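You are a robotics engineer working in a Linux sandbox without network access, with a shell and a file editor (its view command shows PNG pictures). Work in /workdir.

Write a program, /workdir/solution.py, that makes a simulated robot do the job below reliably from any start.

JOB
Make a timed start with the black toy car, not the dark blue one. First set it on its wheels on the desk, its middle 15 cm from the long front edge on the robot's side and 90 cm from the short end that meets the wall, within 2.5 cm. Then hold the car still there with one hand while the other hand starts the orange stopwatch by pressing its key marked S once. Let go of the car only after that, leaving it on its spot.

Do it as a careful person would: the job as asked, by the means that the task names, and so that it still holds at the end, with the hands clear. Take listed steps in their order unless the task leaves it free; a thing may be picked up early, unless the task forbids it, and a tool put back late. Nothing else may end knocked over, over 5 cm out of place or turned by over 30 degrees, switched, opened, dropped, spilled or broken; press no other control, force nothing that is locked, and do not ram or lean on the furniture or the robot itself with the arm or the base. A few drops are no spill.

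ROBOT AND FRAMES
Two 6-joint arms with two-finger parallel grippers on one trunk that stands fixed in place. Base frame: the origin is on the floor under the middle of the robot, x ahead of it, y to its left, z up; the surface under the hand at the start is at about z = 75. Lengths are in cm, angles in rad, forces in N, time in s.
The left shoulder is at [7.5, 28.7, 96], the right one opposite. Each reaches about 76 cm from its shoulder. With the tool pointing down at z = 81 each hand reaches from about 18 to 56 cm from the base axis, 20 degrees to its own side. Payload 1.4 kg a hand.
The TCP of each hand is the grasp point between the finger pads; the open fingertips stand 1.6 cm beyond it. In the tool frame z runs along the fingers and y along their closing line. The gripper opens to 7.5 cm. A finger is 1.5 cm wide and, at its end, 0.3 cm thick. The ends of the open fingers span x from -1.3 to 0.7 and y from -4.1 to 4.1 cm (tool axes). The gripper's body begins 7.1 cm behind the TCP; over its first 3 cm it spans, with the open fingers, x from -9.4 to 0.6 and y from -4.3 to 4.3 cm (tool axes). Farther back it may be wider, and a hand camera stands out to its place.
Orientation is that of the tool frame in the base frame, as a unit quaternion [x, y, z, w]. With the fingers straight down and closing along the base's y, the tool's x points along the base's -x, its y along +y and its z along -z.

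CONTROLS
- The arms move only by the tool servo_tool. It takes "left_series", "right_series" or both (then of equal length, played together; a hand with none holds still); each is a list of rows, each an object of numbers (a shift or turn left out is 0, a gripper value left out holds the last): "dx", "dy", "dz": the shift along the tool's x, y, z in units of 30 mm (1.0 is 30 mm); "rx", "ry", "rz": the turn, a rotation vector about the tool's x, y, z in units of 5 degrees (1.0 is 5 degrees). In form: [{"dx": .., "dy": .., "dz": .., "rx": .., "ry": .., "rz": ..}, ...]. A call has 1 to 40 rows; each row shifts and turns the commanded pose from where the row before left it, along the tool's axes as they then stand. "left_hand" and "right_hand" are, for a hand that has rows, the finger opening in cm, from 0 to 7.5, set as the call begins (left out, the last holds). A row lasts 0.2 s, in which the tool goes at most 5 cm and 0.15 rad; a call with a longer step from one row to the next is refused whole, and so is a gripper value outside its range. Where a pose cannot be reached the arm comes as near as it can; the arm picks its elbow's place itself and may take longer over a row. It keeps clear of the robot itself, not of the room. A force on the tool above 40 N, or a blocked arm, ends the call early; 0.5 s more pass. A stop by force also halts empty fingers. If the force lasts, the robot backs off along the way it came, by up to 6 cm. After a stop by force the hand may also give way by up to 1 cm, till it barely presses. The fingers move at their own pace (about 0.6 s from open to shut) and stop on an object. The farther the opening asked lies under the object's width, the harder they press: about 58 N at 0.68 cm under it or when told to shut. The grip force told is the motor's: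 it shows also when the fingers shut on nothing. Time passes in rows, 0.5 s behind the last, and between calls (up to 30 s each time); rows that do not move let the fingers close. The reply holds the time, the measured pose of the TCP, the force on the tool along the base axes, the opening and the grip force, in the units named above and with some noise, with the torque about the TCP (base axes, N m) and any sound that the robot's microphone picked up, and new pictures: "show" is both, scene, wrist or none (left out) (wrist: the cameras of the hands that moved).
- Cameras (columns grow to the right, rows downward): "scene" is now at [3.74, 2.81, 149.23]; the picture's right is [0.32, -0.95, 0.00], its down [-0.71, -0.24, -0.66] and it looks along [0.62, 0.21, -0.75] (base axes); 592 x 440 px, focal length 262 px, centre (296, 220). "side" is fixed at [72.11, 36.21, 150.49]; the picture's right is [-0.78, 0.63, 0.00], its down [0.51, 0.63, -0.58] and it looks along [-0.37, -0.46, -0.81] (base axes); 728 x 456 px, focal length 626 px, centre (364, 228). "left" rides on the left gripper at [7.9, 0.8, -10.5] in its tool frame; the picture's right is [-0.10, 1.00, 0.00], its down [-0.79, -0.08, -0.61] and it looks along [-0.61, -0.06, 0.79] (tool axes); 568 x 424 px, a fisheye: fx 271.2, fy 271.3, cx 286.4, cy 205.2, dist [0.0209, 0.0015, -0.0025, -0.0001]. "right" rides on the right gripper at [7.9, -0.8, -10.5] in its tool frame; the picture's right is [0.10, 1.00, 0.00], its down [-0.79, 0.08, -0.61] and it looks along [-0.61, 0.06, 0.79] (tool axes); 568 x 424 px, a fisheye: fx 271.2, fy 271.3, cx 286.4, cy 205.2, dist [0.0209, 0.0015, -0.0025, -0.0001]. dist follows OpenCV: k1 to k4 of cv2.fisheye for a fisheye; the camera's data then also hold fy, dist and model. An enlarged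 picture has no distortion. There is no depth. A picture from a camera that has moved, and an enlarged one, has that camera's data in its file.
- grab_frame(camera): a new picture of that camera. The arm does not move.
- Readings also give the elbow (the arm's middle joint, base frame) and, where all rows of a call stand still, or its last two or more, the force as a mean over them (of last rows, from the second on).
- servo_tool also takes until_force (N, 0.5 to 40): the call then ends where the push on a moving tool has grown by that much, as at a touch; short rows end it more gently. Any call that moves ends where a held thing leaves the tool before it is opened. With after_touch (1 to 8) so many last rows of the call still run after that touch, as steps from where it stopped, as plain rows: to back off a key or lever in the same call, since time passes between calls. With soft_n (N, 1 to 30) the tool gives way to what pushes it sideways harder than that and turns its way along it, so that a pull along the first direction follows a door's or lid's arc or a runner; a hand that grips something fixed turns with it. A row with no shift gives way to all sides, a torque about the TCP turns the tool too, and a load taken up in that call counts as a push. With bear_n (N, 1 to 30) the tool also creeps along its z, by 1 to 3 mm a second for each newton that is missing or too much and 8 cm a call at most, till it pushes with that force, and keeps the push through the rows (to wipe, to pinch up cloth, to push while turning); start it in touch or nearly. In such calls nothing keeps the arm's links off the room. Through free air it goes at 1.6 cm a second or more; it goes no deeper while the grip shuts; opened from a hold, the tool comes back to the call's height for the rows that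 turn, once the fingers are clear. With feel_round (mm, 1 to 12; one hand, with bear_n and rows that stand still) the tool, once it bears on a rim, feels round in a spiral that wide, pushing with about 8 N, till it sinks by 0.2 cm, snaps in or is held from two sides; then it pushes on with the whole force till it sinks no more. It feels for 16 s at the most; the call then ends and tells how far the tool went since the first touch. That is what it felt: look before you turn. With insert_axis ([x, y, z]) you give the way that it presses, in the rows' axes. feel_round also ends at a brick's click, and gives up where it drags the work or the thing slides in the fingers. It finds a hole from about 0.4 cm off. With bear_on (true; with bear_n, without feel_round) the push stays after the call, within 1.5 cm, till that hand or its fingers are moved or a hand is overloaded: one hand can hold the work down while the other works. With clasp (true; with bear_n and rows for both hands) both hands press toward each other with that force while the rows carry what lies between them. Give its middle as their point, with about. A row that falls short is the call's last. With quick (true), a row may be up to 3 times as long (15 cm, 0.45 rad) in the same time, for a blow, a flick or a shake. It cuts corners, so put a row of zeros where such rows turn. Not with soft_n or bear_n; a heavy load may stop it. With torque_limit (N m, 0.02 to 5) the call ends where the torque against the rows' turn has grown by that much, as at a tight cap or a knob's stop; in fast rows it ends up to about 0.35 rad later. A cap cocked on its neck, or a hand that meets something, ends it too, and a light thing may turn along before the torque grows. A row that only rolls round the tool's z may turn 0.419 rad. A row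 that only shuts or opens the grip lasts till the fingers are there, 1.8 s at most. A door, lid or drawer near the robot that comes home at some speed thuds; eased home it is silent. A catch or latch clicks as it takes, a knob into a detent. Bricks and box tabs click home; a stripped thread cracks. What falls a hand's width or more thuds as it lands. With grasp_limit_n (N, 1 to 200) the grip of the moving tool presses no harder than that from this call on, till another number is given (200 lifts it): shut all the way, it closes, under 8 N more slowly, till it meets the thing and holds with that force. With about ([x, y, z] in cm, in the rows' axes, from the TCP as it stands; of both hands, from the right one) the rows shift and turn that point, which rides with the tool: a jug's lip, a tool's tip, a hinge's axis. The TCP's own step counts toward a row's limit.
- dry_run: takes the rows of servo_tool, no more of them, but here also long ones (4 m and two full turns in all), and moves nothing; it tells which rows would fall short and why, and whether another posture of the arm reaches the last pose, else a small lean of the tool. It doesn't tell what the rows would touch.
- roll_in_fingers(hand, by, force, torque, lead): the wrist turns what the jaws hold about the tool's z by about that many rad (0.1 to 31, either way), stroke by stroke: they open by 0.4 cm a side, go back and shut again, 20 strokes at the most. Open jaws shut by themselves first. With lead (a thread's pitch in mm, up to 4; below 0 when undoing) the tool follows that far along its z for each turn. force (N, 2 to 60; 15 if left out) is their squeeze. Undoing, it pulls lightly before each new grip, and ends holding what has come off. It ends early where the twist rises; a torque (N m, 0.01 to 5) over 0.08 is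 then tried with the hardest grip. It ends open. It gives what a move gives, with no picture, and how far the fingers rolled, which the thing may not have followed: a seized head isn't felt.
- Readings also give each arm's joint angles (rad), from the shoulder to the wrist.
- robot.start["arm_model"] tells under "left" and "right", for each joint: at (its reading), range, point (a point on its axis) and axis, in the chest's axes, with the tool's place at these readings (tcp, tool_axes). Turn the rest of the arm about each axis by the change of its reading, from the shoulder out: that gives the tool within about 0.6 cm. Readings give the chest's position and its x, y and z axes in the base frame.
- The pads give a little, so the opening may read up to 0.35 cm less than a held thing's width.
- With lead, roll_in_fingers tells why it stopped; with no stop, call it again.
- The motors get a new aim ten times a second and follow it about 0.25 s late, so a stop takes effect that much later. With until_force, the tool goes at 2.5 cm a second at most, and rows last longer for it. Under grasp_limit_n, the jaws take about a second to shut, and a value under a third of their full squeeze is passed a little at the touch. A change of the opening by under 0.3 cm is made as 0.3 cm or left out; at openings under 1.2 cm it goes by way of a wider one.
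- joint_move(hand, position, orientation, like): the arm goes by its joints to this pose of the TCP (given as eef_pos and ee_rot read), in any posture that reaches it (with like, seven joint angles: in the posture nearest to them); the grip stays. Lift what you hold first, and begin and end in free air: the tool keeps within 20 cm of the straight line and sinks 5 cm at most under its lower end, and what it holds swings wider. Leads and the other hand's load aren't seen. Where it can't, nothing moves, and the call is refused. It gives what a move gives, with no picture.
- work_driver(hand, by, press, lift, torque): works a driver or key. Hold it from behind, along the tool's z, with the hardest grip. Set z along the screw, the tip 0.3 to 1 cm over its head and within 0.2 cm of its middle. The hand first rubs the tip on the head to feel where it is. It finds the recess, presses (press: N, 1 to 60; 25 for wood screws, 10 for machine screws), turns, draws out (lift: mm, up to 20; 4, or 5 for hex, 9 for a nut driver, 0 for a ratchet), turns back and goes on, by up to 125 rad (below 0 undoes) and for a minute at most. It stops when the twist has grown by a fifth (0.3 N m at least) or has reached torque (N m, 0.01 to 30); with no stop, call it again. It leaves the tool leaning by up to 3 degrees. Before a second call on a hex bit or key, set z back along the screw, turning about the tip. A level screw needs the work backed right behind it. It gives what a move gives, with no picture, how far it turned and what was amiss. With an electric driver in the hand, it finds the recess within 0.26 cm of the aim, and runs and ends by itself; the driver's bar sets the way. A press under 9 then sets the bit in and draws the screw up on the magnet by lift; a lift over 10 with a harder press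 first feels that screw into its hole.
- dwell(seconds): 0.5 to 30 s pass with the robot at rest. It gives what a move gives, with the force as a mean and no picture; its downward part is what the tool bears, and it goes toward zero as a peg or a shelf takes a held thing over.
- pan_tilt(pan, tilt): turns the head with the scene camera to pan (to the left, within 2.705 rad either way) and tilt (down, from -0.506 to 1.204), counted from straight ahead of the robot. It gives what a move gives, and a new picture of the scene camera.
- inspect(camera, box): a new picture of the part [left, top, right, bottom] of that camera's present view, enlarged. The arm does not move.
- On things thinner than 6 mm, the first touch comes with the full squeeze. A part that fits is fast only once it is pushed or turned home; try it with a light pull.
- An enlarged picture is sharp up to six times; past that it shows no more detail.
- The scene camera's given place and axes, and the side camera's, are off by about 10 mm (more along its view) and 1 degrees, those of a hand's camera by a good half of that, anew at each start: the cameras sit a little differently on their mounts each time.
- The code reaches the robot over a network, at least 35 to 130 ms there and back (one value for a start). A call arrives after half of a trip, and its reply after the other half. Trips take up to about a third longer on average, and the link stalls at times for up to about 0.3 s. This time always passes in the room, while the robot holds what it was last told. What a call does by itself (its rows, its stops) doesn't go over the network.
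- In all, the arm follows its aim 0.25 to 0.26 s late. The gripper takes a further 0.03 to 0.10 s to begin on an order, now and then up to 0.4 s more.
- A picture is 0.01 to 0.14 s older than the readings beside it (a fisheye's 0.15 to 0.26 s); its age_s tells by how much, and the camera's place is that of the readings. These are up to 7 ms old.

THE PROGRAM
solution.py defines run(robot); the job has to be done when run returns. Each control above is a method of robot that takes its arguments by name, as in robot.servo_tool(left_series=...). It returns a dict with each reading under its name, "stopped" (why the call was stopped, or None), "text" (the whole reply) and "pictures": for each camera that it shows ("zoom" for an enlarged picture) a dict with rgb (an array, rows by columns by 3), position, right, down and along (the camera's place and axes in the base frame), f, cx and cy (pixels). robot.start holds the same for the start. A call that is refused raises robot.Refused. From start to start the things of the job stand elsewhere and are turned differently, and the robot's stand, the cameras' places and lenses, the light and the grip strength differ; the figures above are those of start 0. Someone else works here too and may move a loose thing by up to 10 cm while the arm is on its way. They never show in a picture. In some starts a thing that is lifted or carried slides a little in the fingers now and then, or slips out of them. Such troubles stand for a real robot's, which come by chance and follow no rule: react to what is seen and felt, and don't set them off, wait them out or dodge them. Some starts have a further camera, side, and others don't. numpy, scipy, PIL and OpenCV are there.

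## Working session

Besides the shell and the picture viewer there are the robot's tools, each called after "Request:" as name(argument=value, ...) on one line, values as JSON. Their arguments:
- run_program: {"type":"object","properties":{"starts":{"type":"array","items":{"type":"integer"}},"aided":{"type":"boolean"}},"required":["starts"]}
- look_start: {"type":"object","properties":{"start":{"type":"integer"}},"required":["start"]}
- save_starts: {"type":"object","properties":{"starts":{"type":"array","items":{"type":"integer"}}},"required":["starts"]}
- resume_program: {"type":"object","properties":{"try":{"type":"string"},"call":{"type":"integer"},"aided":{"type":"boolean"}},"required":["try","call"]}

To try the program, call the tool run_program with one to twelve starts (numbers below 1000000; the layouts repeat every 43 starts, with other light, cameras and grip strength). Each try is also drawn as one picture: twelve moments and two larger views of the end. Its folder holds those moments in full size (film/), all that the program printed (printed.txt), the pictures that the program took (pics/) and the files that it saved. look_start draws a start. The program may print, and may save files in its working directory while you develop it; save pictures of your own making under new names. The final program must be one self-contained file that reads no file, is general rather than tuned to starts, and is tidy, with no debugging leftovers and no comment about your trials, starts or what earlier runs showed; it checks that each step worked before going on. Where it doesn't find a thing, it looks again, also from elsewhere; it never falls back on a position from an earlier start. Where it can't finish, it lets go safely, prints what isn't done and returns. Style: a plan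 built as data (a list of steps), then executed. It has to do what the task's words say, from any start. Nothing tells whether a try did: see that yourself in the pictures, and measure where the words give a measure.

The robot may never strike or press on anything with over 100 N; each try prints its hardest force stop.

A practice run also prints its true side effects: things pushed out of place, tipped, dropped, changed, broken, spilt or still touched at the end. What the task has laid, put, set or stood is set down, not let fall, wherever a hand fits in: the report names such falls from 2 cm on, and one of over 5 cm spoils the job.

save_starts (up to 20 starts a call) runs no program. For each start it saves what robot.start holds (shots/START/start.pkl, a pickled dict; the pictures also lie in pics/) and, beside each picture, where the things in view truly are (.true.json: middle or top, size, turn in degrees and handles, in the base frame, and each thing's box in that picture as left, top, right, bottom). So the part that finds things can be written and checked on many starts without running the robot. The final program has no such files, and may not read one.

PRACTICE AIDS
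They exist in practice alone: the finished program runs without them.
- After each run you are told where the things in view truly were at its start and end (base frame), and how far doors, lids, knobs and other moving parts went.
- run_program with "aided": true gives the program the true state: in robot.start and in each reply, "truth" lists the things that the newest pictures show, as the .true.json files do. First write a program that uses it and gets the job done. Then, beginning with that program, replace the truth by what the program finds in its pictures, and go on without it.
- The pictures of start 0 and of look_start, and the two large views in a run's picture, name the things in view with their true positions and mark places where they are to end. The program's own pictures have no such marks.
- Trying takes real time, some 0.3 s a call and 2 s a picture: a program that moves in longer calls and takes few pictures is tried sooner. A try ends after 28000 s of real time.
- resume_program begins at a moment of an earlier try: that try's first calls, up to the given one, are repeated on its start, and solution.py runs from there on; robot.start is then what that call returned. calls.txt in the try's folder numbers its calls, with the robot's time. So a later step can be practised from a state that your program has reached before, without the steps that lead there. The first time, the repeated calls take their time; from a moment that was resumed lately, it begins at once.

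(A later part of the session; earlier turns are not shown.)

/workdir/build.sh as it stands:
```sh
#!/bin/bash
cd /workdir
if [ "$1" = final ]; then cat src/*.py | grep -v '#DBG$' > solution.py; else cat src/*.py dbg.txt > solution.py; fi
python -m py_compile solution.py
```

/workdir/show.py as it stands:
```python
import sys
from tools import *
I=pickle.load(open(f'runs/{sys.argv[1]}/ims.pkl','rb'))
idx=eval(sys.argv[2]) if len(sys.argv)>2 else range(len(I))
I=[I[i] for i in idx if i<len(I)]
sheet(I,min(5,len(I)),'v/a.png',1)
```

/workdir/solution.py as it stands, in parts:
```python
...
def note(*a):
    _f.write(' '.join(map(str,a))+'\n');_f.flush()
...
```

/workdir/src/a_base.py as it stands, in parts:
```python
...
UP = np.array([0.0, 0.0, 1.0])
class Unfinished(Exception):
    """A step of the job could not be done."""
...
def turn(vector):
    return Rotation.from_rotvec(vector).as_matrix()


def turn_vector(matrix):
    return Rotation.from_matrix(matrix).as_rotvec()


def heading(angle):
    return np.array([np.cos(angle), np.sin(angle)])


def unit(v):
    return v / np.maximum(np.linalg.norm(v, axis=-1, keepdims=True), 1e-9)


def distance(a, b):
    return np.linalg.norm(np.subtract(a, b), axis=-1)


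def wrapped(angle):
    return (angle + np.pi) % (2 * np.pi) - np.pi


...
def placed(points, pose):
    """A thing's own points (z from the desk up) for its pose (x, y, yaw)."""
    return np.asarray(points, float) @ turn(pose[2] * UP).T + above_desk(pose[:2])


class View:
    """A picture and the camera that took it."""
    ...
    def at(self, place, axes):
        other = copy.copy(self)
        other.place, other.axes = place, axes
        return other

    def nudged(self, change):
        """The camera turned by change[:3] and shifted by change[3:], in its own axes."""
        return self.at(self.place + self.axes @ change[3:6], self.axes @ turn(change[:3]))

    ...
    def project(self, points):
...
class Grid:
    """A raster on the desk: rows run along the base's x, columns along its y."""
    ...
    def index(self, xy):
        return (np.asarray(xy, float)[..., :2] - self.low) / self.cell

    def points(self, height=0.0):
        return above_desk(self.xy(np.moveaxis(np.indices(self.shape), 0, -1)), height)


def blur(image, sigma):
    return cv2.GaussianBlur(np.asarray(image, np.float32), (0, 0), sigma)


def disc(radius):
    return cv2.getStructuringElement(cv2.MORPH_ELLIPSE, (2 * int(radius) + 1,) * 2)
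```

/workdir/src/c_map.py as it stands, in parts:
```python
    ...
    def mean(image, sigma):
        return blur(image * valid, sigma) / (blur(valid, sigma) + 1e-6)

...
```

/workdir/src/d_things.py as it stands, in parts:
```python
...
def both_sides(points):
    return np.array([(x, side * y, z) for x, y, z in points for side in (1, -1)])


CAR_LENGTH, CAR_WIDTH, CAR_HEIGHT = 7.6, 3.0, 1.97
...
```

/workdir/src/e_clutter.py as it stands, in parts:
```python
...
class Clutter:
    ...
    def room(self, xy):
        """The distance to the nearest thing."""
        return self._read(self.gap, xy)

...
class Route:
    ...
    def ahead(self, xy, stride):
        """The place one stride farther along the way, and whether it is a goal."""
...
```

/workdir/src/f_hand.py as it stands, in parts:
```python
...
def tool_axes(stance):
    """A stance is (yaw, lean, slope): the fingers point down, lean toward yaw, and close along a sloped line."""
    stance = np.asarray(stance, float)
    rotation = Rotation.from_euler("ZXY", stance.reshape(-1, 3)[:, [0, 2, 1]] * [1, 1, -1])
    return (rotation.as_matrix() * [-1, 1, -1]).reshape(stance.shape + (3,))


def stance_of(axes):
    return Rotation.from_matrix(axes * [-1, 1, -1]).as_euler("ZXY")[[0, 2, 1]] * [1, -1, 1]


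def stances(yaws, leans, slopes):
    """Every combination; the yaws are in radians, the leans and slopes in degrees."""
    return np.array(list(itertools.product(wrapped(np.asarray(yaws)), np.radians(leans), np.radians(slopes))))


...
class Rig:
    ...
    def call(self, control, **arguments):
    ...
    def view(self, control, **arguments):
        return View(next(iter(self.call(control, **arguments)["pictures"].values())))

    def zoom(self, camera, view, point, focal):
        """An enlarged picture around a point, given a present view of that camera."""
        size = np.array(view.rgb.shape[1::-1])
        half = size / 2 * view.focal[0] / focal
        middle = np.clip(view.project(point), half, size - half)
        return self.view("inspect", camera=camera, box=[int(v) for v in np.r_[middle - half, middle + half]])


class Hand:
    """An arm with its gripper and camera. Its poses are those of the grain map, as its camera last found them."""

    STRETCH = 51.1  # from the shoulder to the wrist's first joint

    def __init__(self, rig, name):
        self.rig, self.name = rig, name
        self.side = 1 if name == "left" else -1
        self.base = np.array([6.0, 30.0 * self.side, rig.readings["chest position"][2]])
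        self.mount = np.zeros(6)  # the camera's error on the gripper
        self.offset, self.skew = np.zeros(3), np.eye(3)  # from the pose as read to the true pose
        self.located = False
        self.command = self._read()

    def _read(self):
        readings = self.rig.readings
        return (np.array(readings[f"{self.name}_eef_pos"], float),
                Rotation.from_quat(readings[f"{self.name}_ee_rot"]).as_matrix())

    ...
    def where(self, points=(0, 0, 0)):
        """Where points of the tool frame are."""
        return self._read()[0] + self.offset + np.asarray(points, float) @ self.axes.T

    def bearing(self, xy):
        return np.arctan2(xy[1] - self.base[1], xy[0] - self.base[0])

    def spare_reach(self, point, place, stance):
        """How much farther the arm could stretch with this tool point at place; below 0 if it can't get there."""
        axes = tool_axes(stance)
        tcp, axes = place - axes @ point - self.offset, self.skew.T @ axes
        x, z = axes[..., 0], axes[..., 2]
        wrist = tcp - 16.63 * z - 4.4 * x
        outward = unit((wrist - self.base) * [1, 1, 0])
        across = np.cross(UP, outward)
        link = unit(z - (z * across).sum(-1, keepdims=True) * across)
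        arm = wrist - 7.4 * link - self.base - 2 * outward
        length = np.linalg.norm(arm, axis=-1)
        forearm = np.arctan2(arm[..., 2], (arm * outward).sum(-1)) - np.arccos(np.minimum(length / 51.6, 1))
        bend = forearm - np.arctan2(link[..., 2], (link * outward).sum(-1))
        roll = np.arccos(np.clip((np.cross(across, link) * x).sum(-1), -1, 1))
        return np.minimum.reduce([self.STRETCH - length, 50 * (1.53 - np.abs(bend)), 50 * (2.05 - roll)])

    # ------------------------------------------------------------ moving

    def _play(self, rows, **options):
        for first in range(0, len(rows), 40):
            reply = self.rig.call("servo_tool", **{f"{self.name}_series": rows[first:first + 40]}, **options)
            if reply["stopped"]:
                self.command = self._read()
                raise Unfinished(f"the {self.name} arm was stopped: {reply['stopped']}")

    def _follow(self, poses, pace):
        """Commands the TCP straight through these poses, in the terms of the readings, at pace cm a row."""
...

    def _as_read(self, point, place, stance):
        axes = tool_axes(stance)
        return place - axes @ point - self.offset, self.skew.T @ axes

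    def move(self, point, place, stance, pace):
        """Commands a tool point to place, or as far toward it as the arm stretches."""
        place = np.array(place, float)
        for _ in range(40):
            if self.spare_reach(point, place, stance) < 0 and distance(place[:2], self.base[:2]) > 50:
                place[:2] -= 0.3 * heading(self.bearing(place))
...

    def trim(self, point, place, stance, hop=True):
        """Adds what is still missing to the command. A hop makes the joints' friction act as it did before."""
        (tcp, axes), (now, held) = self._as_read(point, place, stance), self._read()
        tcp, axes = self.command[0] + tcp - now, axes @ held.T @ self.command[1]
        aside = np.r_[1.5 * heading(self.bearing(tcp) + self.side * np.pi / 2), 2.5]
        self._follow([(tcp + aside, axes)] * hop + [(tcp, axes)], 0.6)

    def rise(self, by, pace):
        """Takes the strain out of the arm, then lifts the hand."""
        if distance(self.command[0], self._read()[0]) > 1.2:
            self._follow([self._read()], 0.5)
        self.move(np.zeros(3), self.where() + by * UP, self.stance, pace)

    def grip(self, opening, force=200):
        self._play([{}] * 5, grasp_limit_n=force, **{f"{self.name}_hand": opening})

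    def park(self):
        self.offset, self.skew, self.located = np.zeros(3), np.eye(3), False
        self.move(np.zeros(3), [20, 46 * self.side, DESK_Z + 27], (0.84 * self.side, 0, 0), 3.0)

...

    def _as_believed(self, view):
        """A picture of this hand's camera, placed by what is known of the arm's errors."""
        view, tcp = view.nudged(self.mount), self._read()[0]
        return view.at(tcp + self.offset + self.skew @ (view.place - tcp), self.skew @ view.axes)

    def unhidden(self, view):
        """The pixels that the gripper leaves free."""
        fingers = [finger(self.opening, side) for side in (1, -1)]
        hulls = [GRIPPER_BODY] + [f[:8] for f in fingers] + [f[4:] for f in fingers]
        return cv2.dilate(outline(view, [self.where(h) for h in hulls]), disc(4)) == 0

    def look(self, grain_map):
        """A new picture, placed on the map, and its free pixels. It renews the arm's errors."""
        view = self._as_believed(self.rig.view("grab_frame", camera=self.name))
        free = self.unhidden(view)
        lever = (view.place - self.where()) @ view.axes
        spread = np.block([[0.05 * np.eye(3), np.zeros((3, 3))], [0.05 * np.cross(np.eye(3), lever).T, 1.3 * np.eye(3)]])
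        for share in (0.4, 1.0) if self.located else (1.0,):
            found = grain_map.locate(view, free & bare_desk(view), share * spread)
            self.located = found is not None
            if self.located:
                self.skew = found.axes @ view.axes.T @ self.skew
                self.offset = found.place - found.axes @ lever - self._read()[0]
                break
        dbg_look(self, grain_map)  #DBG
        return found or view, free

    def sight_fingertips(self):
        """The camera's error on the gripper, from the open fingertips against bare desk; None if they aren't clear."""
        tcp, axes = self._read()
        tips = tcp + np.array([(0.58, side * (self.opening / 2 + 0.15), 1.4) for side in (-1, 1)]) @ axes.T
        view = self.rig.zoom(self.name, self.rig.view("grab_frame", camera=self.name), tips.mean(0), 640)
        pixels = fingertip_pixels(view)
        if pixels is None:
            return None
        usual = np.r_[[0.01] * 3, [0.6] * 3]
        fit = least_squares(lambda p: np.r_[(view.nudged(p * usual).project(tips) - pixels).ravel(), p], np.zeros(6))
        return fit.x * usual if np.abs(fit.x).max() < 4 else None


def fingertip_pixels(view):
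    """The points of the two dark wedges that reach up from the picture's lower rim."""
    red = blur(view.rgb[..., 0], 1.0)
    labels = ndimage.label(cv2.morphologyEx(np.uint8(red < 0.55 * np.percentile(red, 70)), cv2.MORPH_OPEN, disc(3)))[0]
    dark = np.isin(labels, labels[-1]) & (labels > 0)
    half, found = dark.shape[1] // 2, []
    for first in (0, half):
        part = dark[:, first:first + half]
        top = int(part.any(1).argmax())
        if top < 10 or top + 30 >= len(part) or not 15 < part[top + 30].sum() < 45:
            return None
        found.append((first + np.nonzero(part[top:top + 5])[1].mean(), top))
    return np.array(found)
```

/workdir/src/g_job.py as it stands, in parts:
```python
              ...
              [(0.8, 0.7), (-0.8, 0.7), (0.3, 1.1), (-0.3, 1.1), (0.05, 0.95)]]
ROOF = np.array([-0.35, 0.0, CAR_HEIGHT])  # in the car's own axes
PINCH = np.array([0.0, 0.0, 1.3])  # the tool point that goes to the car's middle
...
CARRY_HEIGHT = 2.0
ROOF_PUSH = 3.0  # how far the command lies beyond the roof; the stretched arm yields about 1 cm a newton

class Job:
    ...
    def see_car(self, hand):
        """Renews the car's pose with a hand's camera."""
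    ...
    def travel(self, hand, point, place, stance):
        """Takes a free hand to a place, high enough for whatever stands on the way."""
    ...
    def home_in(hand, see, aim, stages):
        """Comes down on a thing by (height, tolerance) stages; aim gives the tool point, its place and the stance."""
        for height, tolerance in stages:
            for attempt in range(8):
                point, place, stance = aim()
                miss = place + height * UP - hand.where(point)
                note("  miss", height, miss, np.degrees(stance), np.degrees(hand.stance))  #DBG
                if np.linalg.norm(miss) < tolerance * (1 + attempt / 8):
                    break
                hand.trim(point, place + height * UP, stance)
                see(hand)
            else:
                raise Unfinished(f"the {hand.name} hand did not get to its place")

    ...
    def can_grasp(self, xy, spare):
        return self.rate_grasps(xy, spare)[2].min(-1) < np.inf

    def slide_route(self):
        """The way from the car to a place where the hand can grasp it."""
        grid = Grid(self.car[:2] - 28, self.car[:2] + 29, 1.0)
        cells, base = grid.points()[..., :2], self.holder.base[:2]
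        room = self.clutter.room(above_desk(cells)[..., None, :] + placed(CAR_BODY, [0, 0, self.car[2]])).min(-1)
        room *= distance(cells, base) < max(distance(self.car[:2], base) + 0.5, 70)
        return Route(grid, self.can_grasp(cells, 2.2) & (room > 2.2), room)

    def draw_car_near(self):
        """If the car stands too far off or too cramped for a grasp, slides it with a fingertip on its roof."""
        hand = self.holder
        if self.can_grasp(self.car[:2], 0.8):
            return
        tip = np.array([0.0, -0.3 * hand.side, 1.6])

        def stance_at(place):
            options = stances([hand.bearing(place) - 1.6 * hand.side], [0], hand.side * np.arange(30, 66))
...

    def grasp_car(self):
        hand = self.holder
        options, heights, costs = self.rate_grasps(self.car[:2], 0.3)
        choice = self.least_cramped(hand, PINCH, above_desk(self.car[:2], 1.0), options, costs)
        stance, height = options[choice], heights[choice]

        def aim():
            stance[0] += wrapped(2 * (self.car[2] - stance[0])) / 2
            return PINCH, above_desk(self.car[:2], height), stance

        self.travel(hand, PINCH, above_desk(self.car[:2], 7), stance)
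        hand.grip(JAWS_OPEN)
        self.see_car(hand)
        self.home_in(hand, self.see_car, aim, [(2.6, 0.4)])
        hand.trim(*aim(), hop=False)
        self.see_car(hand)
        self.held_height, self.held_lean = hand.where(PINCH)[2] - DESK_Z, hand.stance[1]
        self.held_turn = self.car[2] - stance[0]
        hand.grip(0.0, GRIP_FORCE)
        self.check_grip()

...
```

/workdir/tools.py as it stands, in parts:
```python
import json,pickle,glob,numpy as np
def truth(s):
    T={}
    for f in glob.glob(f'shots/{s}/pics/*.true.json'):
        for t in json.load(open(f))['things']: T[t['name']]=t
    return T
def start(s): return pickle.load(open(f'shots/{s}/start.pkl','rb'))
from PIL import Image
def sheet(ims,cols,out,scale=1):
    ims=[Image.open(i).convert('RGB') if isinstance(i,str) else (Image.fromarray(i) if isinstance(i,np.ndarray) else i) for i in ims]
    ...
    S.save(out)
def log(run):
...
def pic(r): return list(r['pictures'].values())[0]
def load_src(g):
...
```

```bash
cd /workdir && python - <<'E'
s=open('src/g_job.py').read()
a=s.index('    def draw_car_near');b=s.index('    def grasp_car')
s=s[:a]+'''    def hook_pose(self):
        """The flank of the shut fingers, the roof's far edge that it bears on, and the steepest stance that reaches."""
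        hand = self.holder
        flank = HOOK * [1, -hand.side, 1]
        edges = placed(ROOF_EDGES, self.car)
        edge = edges[distance(edges, hand.base).argmax()]
        square = hand.bearing(edge) - 1.7 * hand.side
        yaw = square + np.clip(wrapped(2 * (self.car[2] - square)) / 2, -0.25, 0.25)
        options = stances([yaw], [0], hand.side * np.arange(40, 71))
        short = np.maximum(1.2 - hand.spare_reach(flank, edge, options), 0)
        return flank, edge, options[np.argmin(short + 3 * np.abs(options[:, 2]))]

    def draw_car_near(self):
        """If the car stands too far off or too cramped for a grasp, slides it with the fingers laid over its roof."""
        hand = self.holder
        if self.can_grasp(self.car[:2], 0.8):
            return
        hand.grip(0.0)
        flank, edge, stance = self.hook_pose()
        self.travel(hand, flank, edge + 6 * UP, stance)
        self.see_car(hand)
        stance = self.hook_pose()[2]
        self.home_in(hand, self.see_car, lambda: (flank, self.hook_pose()[1], stance), [(2.8, 0.5)])
        hand.trim(flank, self.hook_pose()[1] - 0.3 * UP, stance, hop=False)
        for _ in range(20):
            self.see_car(hand)
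            flank, edge, stance = self.hook_pose()
            before, outward = hand.where(flank), heading(hand.bearing(edge))
            note("  tip-roof", (before - edge) @ turn(self.car[2] * UP), np.degrees(stance))  #DBG
            if distance(before, edge) > 2.0:
                raise Unfinished("the fingers slid off the car's roof")
            if self.can_grasp(self.car[:2], 1.5):
                break
            stride = self.slide_route().ahead(self.car, 3.0)[0] - self.car[:2]
            hand.move(flank, before + np.r_[stride + 0.7 * unit(stride) - 0.3 * outward, -HOOK_PUSH], stance, 0.5)
            self.car[:2] += (hand.where(flank) - before)[:2]
            note("  stride", stride, hand.where(flank) - before)  #DBG
        hand.rise(5, 0.6)
        self.see_car(hand)

'''+s[b:]
s=s.replace("ROOF = np.array([-0.35, 0.0, CAR_HEIGHT])  # in the car's own axes","ROOF_EDGES = both_sides([(-0.35, 1.0, 1.93)])  # in the car's own axes\nHOOK = np.array([-0.5, 0.55, 0.3])  # the tool point that goes to the roof's edge")
s=s.replace("ROOF_PUSH = 3.0","HOOK_PUSH = 2.5")
s=s.replace("""                miss = place + height * UP - hand.where(point)
""","""                miss = hand.within_reach(point, place + height * UP, stance) - hand.where(point)
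""")
open('src/g_job.py','w').write(s)
s=open('src/f_hand.py').read()
a=s.index('    def _as_read');b=s.index('    def trim(')
s=s[:a]+'''    def _as_read(self, point, place, stance):
        axes = tool_axes(stance)
        return self.within_reach(point, place, stance) - axes @ point - self.offset, self.skew.T @ axes

    def move(self, point, place, stance, pace):
        """Commands a tool point to place."""
        self._follow([self._as_read(point, place, stance)], pace)

'''+s[b:]
s=s.replace('''    # ------------------------------------------------------------ moving
''','''    def within_reach(self, point, place, stance):
        """The place, drawn in toward the shoulder if the arm doesn't stretch that far."""
        place = np.array(place, float)
        for _ in range(60):
            if self.spare_reach(point, place, stance) > 0 or distance(place[:2], self.base[:2]) < 50:
                break
            place[:2] -= 0.2 * heading(self.bearing(place))
        return place

    # ------------------------------------------------------------ moving
''')
open('src/f_hand.py','w').write(s)
E
./build.sh
cat > o.sh <<'E'
#!/bin/bash
# o.sh RUN from [to]
sed -n "/== $2/,/== ${3:-NONE}/p" runs/$1/out.txt | sed 's/  */ /g; s/\[ /[/g; s/ \]/]/g' | cut -c1-200
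E
chmod +x o.sh
```

```text
(no output)
```

Request:
run_program(starts=[20], aided=true)

```text
start 20: the program ran to its end; ended at 91 s after 48 calls; force stops 1, the hardest at 43 N; side effects: none; picture: runs/009_start20/film.png
truly, at the start (base frame, cm): black toy car middle [76.3, -12.6, 76.2], turned -62.0 degrees; oak desk middle [67.9, -13.5, 37.5], turned 0.0 degrees; stopwatch start-stop key middle [46.2, 8.2, 76.8], slid to -0.0 (shut 0.0, open 0.2); stopwatch reset key middle [43.8, 8.2, 76.8], slid to -0.0 (shut 0.0, open 0.2); stopwatch middle [45.0, 10.0, 75.8], turned 0.0 degrees; portable drive middle [61.2, -13.7, 76.1], turned 79.0 degrees; blue toy car middle [63.1, -3.7, 76.2], turned -101.0 degrees; microphone mute key middle [61.8, 10.5, 92.5], slid to -0.0 (shut 0.0, open 0.2); microphone head middle [61.8, 10.5, 87.0], turned to -0.0 degrees (shut 0.0, open 35.0); soft measuring tape middle [40.5, -49.2, 75.7], its own corners [[37.2, -48.9, 75.1], [40.4, -78.0, 75.0], [41.9, -78.2, 75.0], [37.2, -48.9, 76.7]], 57% lying open; desk microphone middle [61.8, 10.5, 80.0], turned 0.0 degrees; top right desk drawer middle [52.3, 10.5, 61.4], slid to 0.0 (shut 0.0, open 40.0); white bottle cap middle [72.5, 5.0, 76.0], turned 0.0 degrees
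truly, at the end (base frame, cm): black toy car middle [76.3, -12.6, 76.2], turned -62.0 degrees; oak desk middle [67.9, -13.5, 37.5], turned 0.0 degrees; stopwatch start-stop key middle [46.2, 8.2, 76.8], slid to -0.0 (shut 0.0, open 0.2); portable drive middle [61.2, -13.7, 76.1], turned 79.0 degrees; blue toy car middle [63.1, -3.7, 76.2], turned -101.0 degrees; stopwatch reset key middle [43.8, 8.2, 76.8], slid to -0.0 (shut 0.0, open 0.2); soft measuring tape middle [40.5, -49.2, 75.7], its own corners [[37.2, -48.9, 75.1], [40.4, -78.0, 75.0], [41.9, -78.2, 75.0], [37.2, -48.9, 76.7]], 57% lying open; stopwatch middle [45.0, 10.0, 75.8], turned 0.0 degrees; black car rear right wheel middle [74.4, -11.1, 75.6], turned to 0.0 degrees (shut 0.0, open 360.0); black car front right wheel middle [76.5, -15.1, 75.6], turned to 0.0 degrees (shut 0.0, open 360.0); microphone head middle [61.8, 10.5, 87.0], turned to -0.0 degrees (shut 0.0, open 35.0); microphone mute key middle [61.8, 10.5, 92.5], slid to -0.0 (shut 0.0, open 0.2); desk microphone middle [61.8, 10.5, 80.0], turned 0.0 degrees; clear wrapper middle [79.9, -23.4, 75.0], its own corners [[78.2, -28.3, 75.0], [84.0, -26.7, 75.0], [81.7, -18.5, 75.0], [75.9, -20.2, 75.0]], 100% lying open; white bottle cap middle [72.5, 5.0, 76.0], turned 0.0 degrees; white string middle [77.1, -39.6, 75.1]
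truly, parts that move: stopwatch start-stop key slides from 0 (shut) to 2 (open) mm: -0 at the start, -0 to -0 on the way, -0 at the end; stopwatch reset key slides from 0 (shut) to 2 (open) mm: -0 at the start, -0 to -0 on the way, -0 at the end; microphone mute key slides from 0 (shut) to 2 (open) mm: -0 at the start, -0 to -0 on the way, -0 at the end; microphone head turns from 0 (shut) to 35 (open) degrees: -0 at the start, -0 to -0 on the way, -0 at the end; top right desk drawer slides from 0 (shut) to 400 (open) mm: 0 at the start, 0 to 0 on the way, 0 at the end; blue car rear right wheel turns from 0 (shut) to 360 (open) degrees: 2.1 at the start, 2.1 to 2.1 on the way, 2.1 at the end; top left desk drawer slides from 0 (shut) to 400 (open) mm: 0 at the start, 0 to 0 on the way, 0 at the end; phone home key slides from 0 (shut) to 2 (open) mm: -0 at the start, -0 to -0 on the way, -0 at the end
```

```bash
cd /workdir && ./o.sh 009_start20 draw | grep -v '^ look'; python show.py 009_start20 'range(0,40,2)'
```

```text
== draw_car_near 60.1
 car#0 [77.95 -11.66] 298 q0.95 b0.06 err [1.05 -0.46] z 76.2 -62.0 0
 miss 2.8 [29.57 7.43 -12.72] [118.35 0. -70.] [-50. -1.19 -4.59]
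 car#1 [77.62 -11.53] 302 q0.90 b0.03 err [0.71 -0.33] z 76.2 -62.0 0
 miss 2.8 [31.78 8.93 -4.58] [118.35 0. -70.] [-99.52 -90.37 -1.56]
 text stopped in row 3 (right hand): the force on the tool passed its limit at 43 N (the readings are from after the stop); the commanded pose is now the measured one ['stops so far: 1, the hardest at
FAILED the right arm was stopped: stopped in row 3 (right hand): the force on the tool passed its limit at 43 N (the readings are from after the stop); the commanded pose is now the measured one
END 91.1 48
```

```bash
cd /workdir && ./o.sh 009_start20 find_things; python - <<'E'
from tools import *
L=log('009_start20')
for c,r in L[-14:]:
    if c=='servo_tool': print(r['clock'],r['right_eef_pos'],r['right_joint angles'],r['text'][-120:] if r['stopped'] else '')
E
```

```text
== find_things 12.0
candidate [77.46 -11.54 5.21] s0.91 q0.95 b0.02
car [77.46 -11.54 5.21] [76.9 -11.2 76.2] watch [45.43 10.99 0.03] [45.3 10.98 75.8]
== sight_fingertips 12.0
mount left [40. 26. 83.] None 7.49
mount left [40. 26. 83.] [-0. 0. 0. 0.36 0.35 0.82] 7.49
 look l fit 8.7/0 pinch [40.09 26.81 84.01] cmd [-0.23 0.12 -0.41] [0.1 0.3 0.5] F [-0.5, -0.3, 1.1]
mount right [44. -20. 83.] None 7.49
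mount right [44. -20. 83.] [0. -0. -0. -0.09 -0.26 -0.17] 7.49
 look r fit 9.2/0 pinch [44.66 -19.24 84.06] cmd [-0.1 -0.18 -0.6] [-0. 0.6 -0.4] F [0.2, 0.7, 1.7]
== draw_car_near 60.1
 look r fit 10.7/0 pinch [48.28 -18.31 91.5] cmd [30.21 6.94 -9.18] [-77.4 -48.6 144.] F [-5.5, -1.2, -1.6]
 car#0 [77.95 -11.66] 298 q0.95 b0.06 err [1.05 -0.46] z 76.2 -62.0 0
 miss 2.8 [29.57 7.43 -12.72] [118.35 0. -70.] [-50. -1.19 -4.59]
 look r fit 6.8/0 pinch [46.14 -18.57 84.83] cmd [62.99 14.96 -12.5] [-79.1 -8.3 35.8] F [-4.1, 2.5, 32.7]
 car#1 [77.62 -11.53] 302 q0.90 b0.03 err [0.71 -0.33] z 76.2 -62.0 0
 miss 2.8 [31.78 8.93 -4.58] [118.35 0. -70.] [-99.52 -90.37 -1.56]
 text stopped in row 3 (right hand): the force on the tool passed its limit at 43 N (the readings are from after the stop); the commanded pose is now the measured one ['stops so far: 1, the hardest at
FAILED the right arm was stopped: stopped in row 3 (right hand): the force on the tool passed its limit at 43 N (the readings are from after the stop); the commanded pose is now the measured one
END 91.1 48
63.0 [44.02, -19.82, 84.71] [0.152, 0.579, 0.0, 1.609, 0.944, 1.571, 1.346] 
64.9 [43.89, -19.77, 92.2] [0.154, 0.518, 0.0, 1.401, 1.229, 1.571, 1.346] 
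66.3 [47.13, -19.08, 92.97] [0.185, 0.824, 0.0, 0.869, 1.529, 1.613, 1.084] 
67.2 [47.56, -18.73, 92.27] [0.192, 0.852, 0.0, 0.848, 1.522, 1.614, 1.08] 
76.5 [45.27, -17.36, 84.11] [-0.045, 0.866, 0.0, 1.487, 1.0, 0.813, 1.197] 
85.3 [45.29, -18.86, 83.13] [-0.152, 0.988, 0.0, 2.026, -0.311, 0.105, 2.037] 
88.1 [45.07, -19.77, 83.35] [-0.171, 1.021, 0.0, 1.998, -0.284, 0.031, 2.014] 
89.5 [45.23, -19.85, 83.14] [-0.173, 1.028, 0.0, 1.991, -0.271, 0.031, 2.033] 
91.1 [45.72, -19.94, 84.06] [-0.171, 1.011, 0.0, 1.948, -0.126, 0.017, 1.958]  on the tool passed its limit at 43 N (the readings are from after the stop); the commanded pose is now the measured one
```

```bash
cd /workdir && python - <<'E'
from tools import *
L=log('009_start20')
k0=set(L[0][1])
for c,r in L:
    if c=='servo_tool' and r['clock'] in(66.3,67.2): print([l for l in r['text'].splitlines() if not l.startswith(('left_','right_','chest'))],{k:r[k] for k in r if k not in k0},r['stopped'])
E
```

```text
['clock: 66.3', 'right hand out of reach, approached as far as the arm can: row 4 (row 4: joint 4 at its end (1 is at the shoulder); short by 0.6 cm and 0.052 rad)', "right joints allow a turn about the tool's z of: [0.873, 0.0]", 'head pan, tilt: [0.0, 1.002]'] {'right hand out of reach, approached as far as the arm can': 'row 4 (row 4: joint 4 at its end (1 is at the shoulder); short by 0.6 cm and 0.052 rad)', "right joints allow a turn about the tool's z of": [0.873, 0.0]} None
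['clock: 67.2', 'right hand out of reach, approached as far as the arm can: row 1 (row 1: joint 4 at its end (1 is at the shoulder); short by 0.7 cm and 0.0 rad)', "right joints allow a turn about the tool's z of: [0.873, 0.0]", 'head pan, tilt: [0.0, 1.002]'] {'right hand out of reach, approached as far as the arm can': 'row 1 (row 1: joint 4 at its end (1 is at the shoulder); short by 0.7 cm and 0.0 rad)', "right joints allow a turn about the tool's z of": [0.873, 0.0]} None
```

```bash
cd /workdir && python - <<'E'
s=open('src/f_hand.py').read()
a=s.index('    def spare_reach');b=s.index('    def rise(')
s=s[:a]+'''    def _as_read(self, point, place, stance):
        """The TCP's pose, in the terms of the readings, that puts a tool point at place."""
        axes = tool_axes(stance)
        return place - axes @ point - self.offset, self.skew.T @ axes

    def _posture(self, tcp, axes):
        """How far a pose stretches the arm, and bends and rolls the wrist."""
        x, z = axes[..., 0], axes[..., 2]
        wrist = tcp - 16.63 * z - 4.4 * x
        outward = unit((wrist - self.base) * [1, 1, 0])
        across = np.cross(UP, outward)
        link = unit(z - (z * across).sum(-1, keepdims=True) * across)
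        arm = wrist - 7.4 * link - self.base - 2 * outward
        stretch = np.linalg.norm(arm, axis=-1)
        forearm = np.arctan2(arm[..., 2], (arm * outward).sum(-1)) - np.arccos(np.minimum(stretch / 51.6, 1))
        bend = forearm - np.arctan2(link[..., 2], (link * outward).sum(-1))
        unrolled = np.cross(across, link)
        return stretch, bend, np.arctan2((np.cross(unrolled, x) * z).sum(-1), (unrolled * x).sum(-1))

    def spare_reach(self, point, place, stance):
        """How much farther the arm could stretch with a tool point at place; below 0 if it can't get there."""
        stretch, bend, roll = self._posture(*self._as_read(point, place, stance))
        return np.minimum.reduce([self.STRETCH - stretch, 50 * (self.BEND - bend), 50 * (self.ROLL - np.abs(roll))])

    def _reachable(self, tcp, axes):
        """A nearby pose that is within the arm's limits."""
        for _ in range(150):
            stretch, bend, roll = self._posture(tcp, axes)
            outward = np.r_[heading(self.bearing(tcp)), 0]
            if abs(roll) > self.ROLL:
                axes = axes @ turn(-0.01 * np.sign(roll) * UP)
            elif bend > self.BEND:
                axes = turn(0.01 * np.cross(outward, UP)) @ axes
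            elif stretch > self.STRETCH:
                tcp = tcp - (stretch - self.STRETCH + 0.02) * outward
            else:
                break
        return tcp, axes

    def miss(self, point, place, stance):
        """How far a tool point is from place, or from as near to it as the arm gets."""
        tcp, axes = self._reachable(*self._as_read(point, place, stance))
        return tcp + self.offset + self.skew @ axes @ point - self.where(point)

    # ------------------------------------------------------------ moving

    def _play(self, rows, **options):
        """Runs the rows; False if the arm fell short of one."""
        for first in range(0, len(rows), 40):
            command, self.command = self.command, self._read()
            reply = self.rig.call("servo_tool", **{f"{self.name}_series": rows[first:first + 40]}, **options)
            short = "out of reach" in reply["text"]
            self.command = self._read() if short or reply["stopped"] else command
            if reply["stopped"]:
                raise Unfinished(f"the {self.name} arm {reply['stopped']}")
            if short:
                return False
        return True

    def _follow(self, poses, pace):
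        """Commands the TCP straight through these poses at pace cm a row, and lets the arm settle."""
        path = [self.command]
        for tcp, axes in poses:
            start, begin = path[-1][0], tilt_and_twist(path[-1][1])
            change = tilt_and_twist(axes) - begin
            count = int(max(distance(tcp, start) / pace, np.abs(change).sum() / min(0.05 * pace, 0.12))) + 1
            for share in np.arange(1, count + 1) / count:
                angles = begin + share * change
                turned = turn(angles * [1, 1, 0]) @ tool_axes([angles[2], 0, 0])
                path.append(self._reachable(start + share * (tcp - start), turned))
        rows = []
        for (here, held), (there, turned) in zip(path, path[1:]):
            row = np.r_[(there - here) @ held / 3, np.degrees(turn_vector(held.T @ turned)) / 5]
            rows.append(dict(zip(("dx", "dy", "dz", "rx", "ry", "rz"), row.tolist())))
        self.command = path[-1]
        if not self._play(rows + [{}] * 2) and distance(self.command[0], path[-1][0]) > 4:
            raise Unfinished(f"the {self.name} arm fell short")

    def move(self, point, place, stance, pace):
        """Commands a tool point to place."""
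        self._follow([self._as_read(point, place, stance)], pace)

    def trim(self, point, place, stance, hop=True):
        """Adds what is still missing to the command. A hop makes the joints' friction act as it did before."""
        (tcp, axes), (now, held) = self._reachable(*self._as_read(point, place, stance)), self._read()
        tcp, axes = self.command[0] + tcp - now, axes @ held.T @ self.command[1]
        aside = np.r_[1.5 * heading(self.bearing(tcp) - self.side * np.pi / 2), 2.5]
        self._follow([(tcp + aside, axes)] * hop + [(tcp, axes)], 0.6)

'''+s[b:]
s=s.replace('''    STRETCH = 51.1  # from the shoulder to the wrist's first joint
''','''    STRETCH, BEND, ROLL = 51.1, 1.5, 2.04  # the limits of what _posture tells
''')
s=s.replace('''def stances(''','''def tilt_and_twist(axes):
    """The fingers' tilt from straight down (a level rotation vector) and, third, the yaw that is left."""
    tilt = unit(np.cross(-UP, axes[:, 2])) * np.arccos(np.clip(-axes[2, 2], -1, 1))
    return tilt + stance_of(turn(-tilt) @ axes)[0] * UP


def stances(''')
s=s.replace("DESK_Z + 27]","DESK_Z + 25]")
open('src/f_hand.py','w').write(s)
from tools import *
L=log('009_start20')
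Z=[pic(r)['rgb'] for c,r in L if c=='inspect'][-4:]
sheet(Z,4,'v/a.png',0.6)
E
```

```text
(no output)
```

View /workdir/v/a.png

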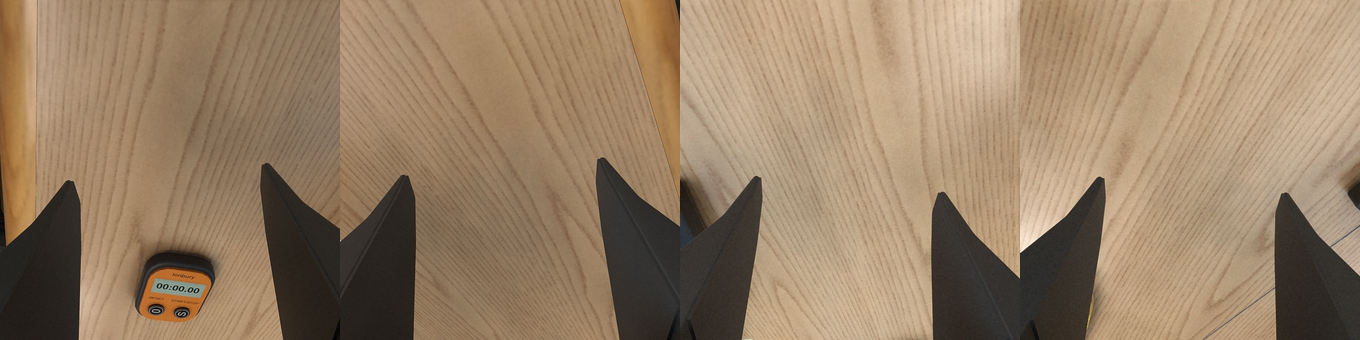

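```bash
cd /workdir && python - <<'E'
s=open('src/f_hand.py').read()
a=s.index('def fingertip_pixels')
s=s[:a]+'''def fingertip_pixel(view, near):
    """The point of a dark wedge that reaches up to about this pixel, or None."""
    left, upper = np.maximum(near.astype(int) - [70, 90], 0)
    red = blur(view.rgb[upper:upper + 220, left:left + 140, 0], 1.0)
    dark = cv2.morphologyEx(np.uint8(red < np.percentile(red, [5, 70]).mean()), cv2.MORPH_OPEN, disc(3))
    labels = ndimage.label(dark)[0]
    dark = np.isin(labels, labels[-1]) & (labels > 0)
    top = int(dark.any(1).argmax())
    if not 5 < top < len(dark) - 20 or not 18 < dark[top + 20].sum() < 45:
        return None
    return left + np.nonzero(dark[top:top + 5])[1].mean(), upper + top
'''
s=s.replace('''        pixels = fingertip_pixels(view)
        if pixels is None:''','''        pixels = [fingertip_pixel(view, near) for near in view.project(tips)]
        if None in pixels:''').replace("tips.mean(0), 640)","tips.mean(0), 580)")
open('src/f_hand.py','w').write(s)
s=open('src/g_job.py').read()
s=s.replace("miss = hand.within_reach(point, place + height * UP, stance) - hand.where(point)","miss = hand.miss(point, place + height * UP, stance)")
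open('src/g_job.py','w').write(s)
from tools import *
load_src(globals())
L=log('009_start20'); rd={}; k=0
class R: pass
for c,r in L:
    rd.update(r)
    if c=='inspect' and pic(r)['rgb'].shape[0]>500:
        g=R(); g.readings=rd; h=Hand(g,'left' if k<2 else 'right'); k+=1; v=View(pic(r)); tcp,A=h._read()
        tips=tcp+np.array([(0.58,s*3.9,1.4) for s in(-1,1)])@A.T
        P=np.array([fingertip_pixel(v,n) for n in v.project(tips)])
        print(v.focal,v.centre,(v.place-tcp)@A,((P-v.centre)/v.focal*14).ravel())
E
```

```text
[560.7 560.7] [292.5 362.3] [  7.8    0.81 -10.53] [-4.43 -1.53  3.81 -2.25]
[563.1 563.1] [284.5 353.5] [  8.     0.7  -10.52] [-4.42 -1.53  3.81 -2.25]
[562.3 562.3] [281.8 356.1] [  7.89  -0.78 -10.47] [-3.84 -1.55  3.87 -0.9 ]
[562.5 562.5] [287.2 357.2] [  7.89  -0.71 -10.48] [-3.84 -1.55  3.88 -0.88]
```

```bash
cd /workdir && python - <<'E'
from tools import *
load_src(globals())
L=log('007_start0'); rd={}; X=[];P=[]
for c,r in L:
    rd.update(r)
    if c=='grab_frame' and 'right' in r['pictures']:
        v=View(pic(r)); A=Rotation.from_quat(rd['right_ee_rot']).as_matrix(); X.append(np.r_[(rd['right_eef_pos']-v.place)@v.axes,np.degrees(turn_vector(v.axes.T@A))]); P.append(rd['left_eef_pos']+rd['left_ee_rot']); ks=list(r)
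X=np.array(X); print(X[:8]-X.mean(0),X.std(0)); print(np.std(P,0)*100,ks)
E
```

```text
[[-0.02  0.03 -0.01  0.06 -0.04 -0.02]
 [-0.02  0.03 -0.01  0.06 -0.04 -0.02]
 [-0.   -0.    0.02  0.06  0.02  0.08]
 [-0.03  0.04 -0.   -0.04  0.1   0.09]
 [-0.01  0.04  0.    0.03  0.02 -0.03]
 [ 0.01  0.01 -0.    0.01 -0.01  0.03]
 [ 0.01 -0.03  0.03 -0.   -0.07  0.03]
 [ 0.04 -0.01  0.01 -0.01 -0.01 -0.  ]] [0.02 0.02 0.01 0.06 0.05 0.05]
[3.16 2.27 2.93 0.   0.   0.04 0.09] ['stopped', 'text', 'taken', 'truth', 'pictures']
```

```bash
cd /workdir && python - <<'E'
s=open('src/f_hand.py').read()
s=s.replace('''        self.mount = np.zeros(6)  # the camera's error on the gripper
''','')
s=s.replace('''        self.command = self._read()

    def _read''','''        self.command = tcp, axes = self._read()
        view = View(rig.robot.start["pictures"][name])
        self.camera = view.at((view.place - tcp) @ axes, axes.T @ view.axes)  # in the tool frame
        self.sighted = False

    def _read''')
a=s.index('    def _as_believed');b=s.index('    def unhidden')
s=s[:a]+s[b:]
s=s.replace('''        view = self._as_believed(self.rig.view("grab_frame", camera=self.name))
''','''        view = self.rig.view("grab_frame", camera=self.name)
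        view = view.at(self.where(self.camera.place), self.axes @ self.camera.axes)
''').replace("lever = (view.place - self.where()) @ view.axes","lever = self.camera.place @ self.camera.axes")
a=s.index('    def sight_fingertips');b=s.index('def fingertip_pixel')
s=s[:a]+'''    def sight_fingertips(self):
        """Finds how the camera sits on the gripper, if the open fingertips stand out against the desk."""
        tips = np.array([(0.58, side * (self.opening / 2 + 0.15), 1.4) for side in (-1, 1)])
        view = self.rig.zoom(self.name, self.camera, tips.mean(0), 580).at(self.camera.place, self.camera.axes)
        pixels = [fingertip_pixel(view, near) for near in view.project(tips)]
        if None not in pixels:
            usual = np.r_[[0.01] * 3, [0.6] * 3]
            error = least_squares(lambda p: np.r_[(view.nudged(p * usual).project(tips) - pixels).ravel(), p],
                                  np.zeros(6)).x
            note("mount", self.name, error * usual)  #DBG
            if np.abs(error).max() < 4:
                self.camera, self.sighted = self.camera.nudged(error * usual), True


'''+s[b:]
open('src/f_hand.py','w').write(s)
s=open('src/g_job.py').read()
a=s.index('    def sight_fingertips');b=s.index('    # ------------------------------------------------------------ moving')
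s=s[:a]+'''    def sight_fingertips(self):
        places = Grid((34, -40), (48, 40), 2.0).points(8.0).reshape(-1, 3)
        for hand in (self.presser, self.holder):
            merit = np.minimum(self.clutter.room(places), 10) - 0.1 * np.abs(places[:, 1] - 20 * hand.side)
            for yaw in (1.0, -1.0, 0.0):
                if not hand.sighted:
                    self.travel(hand, PINCH, places[merit.argmax()], (yaw * hand.side, 0, 0))
                    hand.grip(7.5)
                    hand.sight_fingertips()
            if not hand.sighted:
                raise Unfinished(f"the {hand.name} fingertips were not seen")
            if hand is self.presser:
                hand.park()

'''+s[b:]
open('src/g_job.py','w').write(s)
E
./build.sh
```

```text
(no output)
```

Request:
run_program(starts=[20], aided=true)

```text
start 20: the program ran to its end; ended at 219 s after 121 calls; force stops 0; side effects: none; picture: runs/010_start20/film.png
truly, at the start (base frame, cm): black toy car middle [76.3, -12.6, 76.2], turned -62.0 degrees; oak desk middle [67.9, -13.5, 37.5], turned 0.0 degrees; stopwatch start-stop key middle [46.2, 8.2, 76.8], slid to -0.0 (shut 0.0, open 0.2); stopwatch reset key middle [43.8, 8.2, 76.8], slid to -0.0 (shut 0.0, open 0.2); stopwatch middle [45.0, 10.0, 75.8], turned 0.0 degrees; portable drive middle [61.2, -13.7, 76.1], turned 79.0 degrees; blue toy car middle [63.1, -3.7, 76.2], turned -101.0 degrees; microphone mute key middle [61.8, 10.5, 92.5], slid to -0.0 (shut 0.0, open 0.2); microphone head middle [61.8, 10.5, 87.0], turned to -0.0 degrees (shut 0.0, open 35.0); soft measuring tape middle [40.5, -49.2, 75.7], its own corners [[37.2, -48.9, 75.1], [40.4, -78.0, 75.0], [41.9, -78.2, 75.0], [37.2,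 -48.9, 76.7]], 57% lying open; desk microphone middle [61.8, 10.5, 80.0], turned 0.0 degrees; top right desk drawer middle [52.3, 10.5, 61.4], slid to 0.0 (shut 0.0, open 40.0); white bottle cap middle [72.5, 5.0, 76.0], turned 0.0 degrees
truly, at the end (base frame, cm): black toy car middle [45.1, -11.0, 76.2], turned -22.0 degrees; oak desk middle [67.9, -13.5, 37.5], turned 0.0 degrees; stopwatch start-stop key middle [46.2, 8.2, 76.8], slid to -0.0 (shut 0.0, open 0.2); soft measuring tape middle [40.5, -49.2, 75.7], its own corners [[37.2, -48.9, 75.1], [40.4, -78.0, 75.0], [41.9, -78.2, 75.0], [37.2, -48.9, 76.7]], 57% lying open; pen middle [37.5, -69.0, 75.5], turned 82.0 degrees; thread middle [52.5, -60.9, 74.7]
truly, parts that move: stopwatch start-stop key slides from 0 (shut) to 2 (open) mm: -0 at the start, -0 to 1.5 on the way, -0 at the end; stopwatch reset key slides from 0 (shut) to 2 (open) mm: -0 at the start, -0 to -0 on the way, -0 at the end; microphone mute key slides from 0 (shut) to 2 (open) mm: -0 at the start, -0 to -0 on the way, -0 at the end; microphone head turns from 0 (shut) to 35 (open) degrees: -0 at the start, -0 to -0 on the way, -0 at the end; top right desk drawer slides from 0 (shut) to 400 (open) mm: 0 at the start, 0 to 0 on the way, 0 at the end; blue car rear right wheel turns from 0 (shut) to 360 (open) degrees: 2.1 at the start, 2.1 to 123.3 on the way, 123.3 at the end; top left desk drawer slides from 0 (shut) to 400 (open) mm: 0 at the start, 0 to 0 on the way, 0 at the end; monitor power key slides from 0 (shut) to 2 (open) mm: -0 at the start, -0 to -0 on the way, -0 at the end
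```

```bash
cd /workdir && ./o.sh 010_start20 sight | grep -v '^ look'; python show.py 010_start20 'range(0,40,2)'
```

```text
== sight_fingertips 12.0
mount left [-0. 0. 0. 0.35 0.23 0.77]
mount right [0. -0. 0. -0.03 -0.26 -0.19]
== draw_car_near 38.5
 car#0 [77.5 -11.17] 299 q0.96 b0.09 err [0.61 -0.3] z 76.2 -62.0 0
 miss 2.8 [-1.04 -0.52 -3.3] [119.23 0. -64.] [120.28 -0.21 -68.78]
 car#1 [77.44 -11.21] 299 q0.95 b0.10 err [0.55 -0.35] z 76.2 -62.0 0
 miss 2.8 [-0.07 -0.49 -0.12] [119.23 0. -64.] [119.41 0.02 -64.25]
 car#2 [76.47 -11.86] 335 q0.92 b0.11 err [-0.41 -0.99] z 76.2 -62.0 0
 tip-roof [1.37 1.24 0.56] [126.94 0. -55.]
 stride [-2. -3.] [-1.56 -3.05 -0.33]
 car#3 [76.43 -13.13] 310 q0.93 b0.10 err [0.21 -0.56] z 76.1 -59.0 0
 tip-roof [0.74 -0.81 0.32] [125.78 0. -56.]
 stride [-3. -3.] [-2.49 -3.02 -0.11]
 car#4 [73.68 -16.51] 317 q0.91 b0.09 err [-0.09 -0.89] z 76.1 -60.0 0
 tip-roof [0.7 -0.51 0.31] [123.71 0. -43.]
 stride [-1. -3.] [-0.26 -3.08 0.15]
 car#5 [74.23 -19.02] 294 q0.96 b0.08 err [0.71 -0.3] z 76.2 -61.0 0
 tip-roof [0.68 -1.3 0.55] [114.01 0. -43.]
 stride [-3. -3.] [-1.91 -2.98 0.02]
 car#6 [72.38 -22.11] 285 q0.96 b0.05 err [0.71 -0.46] z 76.1 -70.0 0
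 tip-roof [0.67 -1.32 0.52] [105.2 0. -40.]
 stride [-3. -3.] [-1.7 -3.06 0.01]
 car#7 [70.68 -25.28] 279 q0.97 b0.04 err [0.66 -0.6] z 76.1 -78.0 0
 tip-roof [0.63 -1.23 0.56] [98.6 0. -40.]
 stride [-3. -3.] [-1.55 -3.22 -0.06]
 car#8 [69.22 -28.6] 271 q0.97 b0.04 err [0.74 -0.59] z 76.1 -85.0 0
 tip-roof [0.65 -1.26 0.55] [90.97 0. -40.]
 stride [-3. 0.] [-1.75 -0.19 0.03]
 car#9 [67.45 -29.2] 264 q0.97 b0.05 err [0.66 -0.66] z 76.1 -93.0 0
 tip-roof [0.66 -1.24 0.54] [84.03 0. -40.]
 stride [-3. 0.] [-1.83 -0.23 -0.02]
 car#10 [65.33 -29.47] 264 q0.99 b0.04 err [0.33 -0.6] z 76.1 -99.0 0
 tip-roof [0.64 -0.98 0.54] [84.12 0. -40.]
 stride [-3. 0.] [-1.57 -0.16 0.01]
 car#11 [63.65 -29.65] 266 q0.99 b0.04 err [0.26 -0.65] z 76.1 -99.0 0
 tip-roof [0.63 -0.91 0.54] [85.95 0. -40.]
 stride [-2. 0.] [-0.69 -0.12 -0.]
 car#12 [62.97 -29.55] 267 q0.98 b0.04 err [0.27 -0.64] z 76.1 -98.0 0
 tip-roof [0.62 -0.94 0.53] [86.71 0. -40.]
 stride [-2. 0.] [-0.65 0.01 -0.01]
 car#13 [62.33 -29.49] 267 q0.98 b0.04 err [0.24 -0.67] z 76.1 -97.0 0
 tip-roof [0.62 -0.97 0.54] [86.65 0. -40.]
 car#14 [62.21 -29.53] 264 q0.96 b0.06 err [0.31 -0.7] z 76.2 -98.0 0
== grasp_car 104.4
 car#15 [62.17 -29.69] 263 q0.95 b0.04 err [0.28 -0.87] z 76.2 -98.0 0
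 miss 2.6 [-0.2 -0.67 -3.92] [-96.57 0. 8.] [-96.2 -1.29 8.68]
 car#16 [62.15 -29.72] 263 q0.94 b0.04 err [0.25 -0.89] z 76.2 -98.0 0
 miss 2.6 [-0.25 -0.2 -0.49] [-97.37 0. 8.] [-96.87 -0.32 8.62]
 car#17 [62.15 -29.71] 263 q0.94 b0.04 err [0.25 -0.89] z 76.2 -98.0 0
 miss 2.6 [0.01 0.07 -0.06] [-97.3 0. 8.] [-97.21 0.13 8.01]
 car#18 [62.09 -29.71] 261 q0.94 b0.05 err [0.19 -0.88] z 76.2 -98.0 0
 grip 2.84 16.7
== carry_car 131.8
 grip 2.84 16.9
 grip 2.84 16.2
 grip 2.84 16.4
 grip 2.84 16.6
 grip 2.84 16.6
 grip 2.84 16.6
== set_car_down 150.6
 miss 1.0 [-0.07 0.63 -1.17] [-20.6 0.14 0.] [-20.6 0.65 -0.31]
 miss 1.0 [0.2 -0.61 -0.31] [-20.6 0.14 0.] [-19.75 -0.37 0.5]
 miss 1.0 [-0.21 -0.12 -0.11] [-20.6 0.14 0.] [-20.65 -0.19 0.58]
 grip 2.84 16.8
 car#19 [45.81 -10.87] 337 q0.99 b0.05 err [0.34 -0.56] z 76.2 -21.0 7
== start_stopwatch 159.7
 watch#20 [45.27 11.21 0.03] q0.95 keyerr [0.09 0.03] tip-key [0.12 0.99 8.13]
 miss 3.0 [-0.12 -0.99 -5.13] [0. 12. 0.] [-0.25 14.45 -1.3]
 watch#21 [45.28 11.2 0.03] q0.95 keyerr [0.1 0.02] tip-key [0.06 -0.46 3.02]
 miss 3.0 [-0.06 0.46 -0.02] [0. 12. 0.] [-0.12 11.9 -0.34]
 miss 0.8 [-0.06 0.46 -2.22] [0. 12. 0.] [-0.12 11.9 -0.34]
 watch#22 [45.29 11.2 0.02] q0.95 keyerr [0.1 0.02] tip-key [-0.02 -0.02 0.79]
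 miss 0.8 [0.02 0.02 0.01] [0. 12. 0.] [0. 12.05 -0.12]
 grip 2.84 17.0
 watch#23 [45.28 11.2 0.02] q0.94 keyerr [0.09 0.02] tip-key [0. -0.02 0.25]
PRESS 0.9 0.0
 text None ['heard: click']
 watch#24 [45.28 11.2 0.02] q0.95 keyerr [0.09 0.02] tip-key [0.01 -0.02 0.17]
PRESS 0.4 0.07
 watch#25 [45.28 11.2 0.03] q0.95 keyerr [0.1 0.02] tip-key [0. -0.02 0.09]
PRESS 0.4 0.15
 watch#26 [45.29 11.2 0.02] q0.95 keyerr [0.1 0.02] tip-key [0.01 -0.02 0.08]
PRESS 0.4 0.15
 watch#27 [45.29 11.2 0.02] q0.95 keyerr [0.1 0.02] tip-key [0.01 -0.02 0.07]
PRESS 0.5 0.15
 watch#28 [45.3 11.2 0.03] q0.95 keyerr [0.12 0.02] tip-key [-0. -0.02 0.07]
PRESS 0.5 0.15
 watch#29 [45.27 11.2 0.02] q0.95 keyerr [0.08 0.02] tip-key [-0.26 0.13 5.36]
 watch#30 [45.27 11.2 0.03] q0.95 keyerr [0.09 0.02] tip-key [-0.25 0.12 5.38]
== let_go 199.7
== clear_hands 201.9
== check_result 219.1
final [15.13 89.33] 0.966159462928772
END 219.1 121
```

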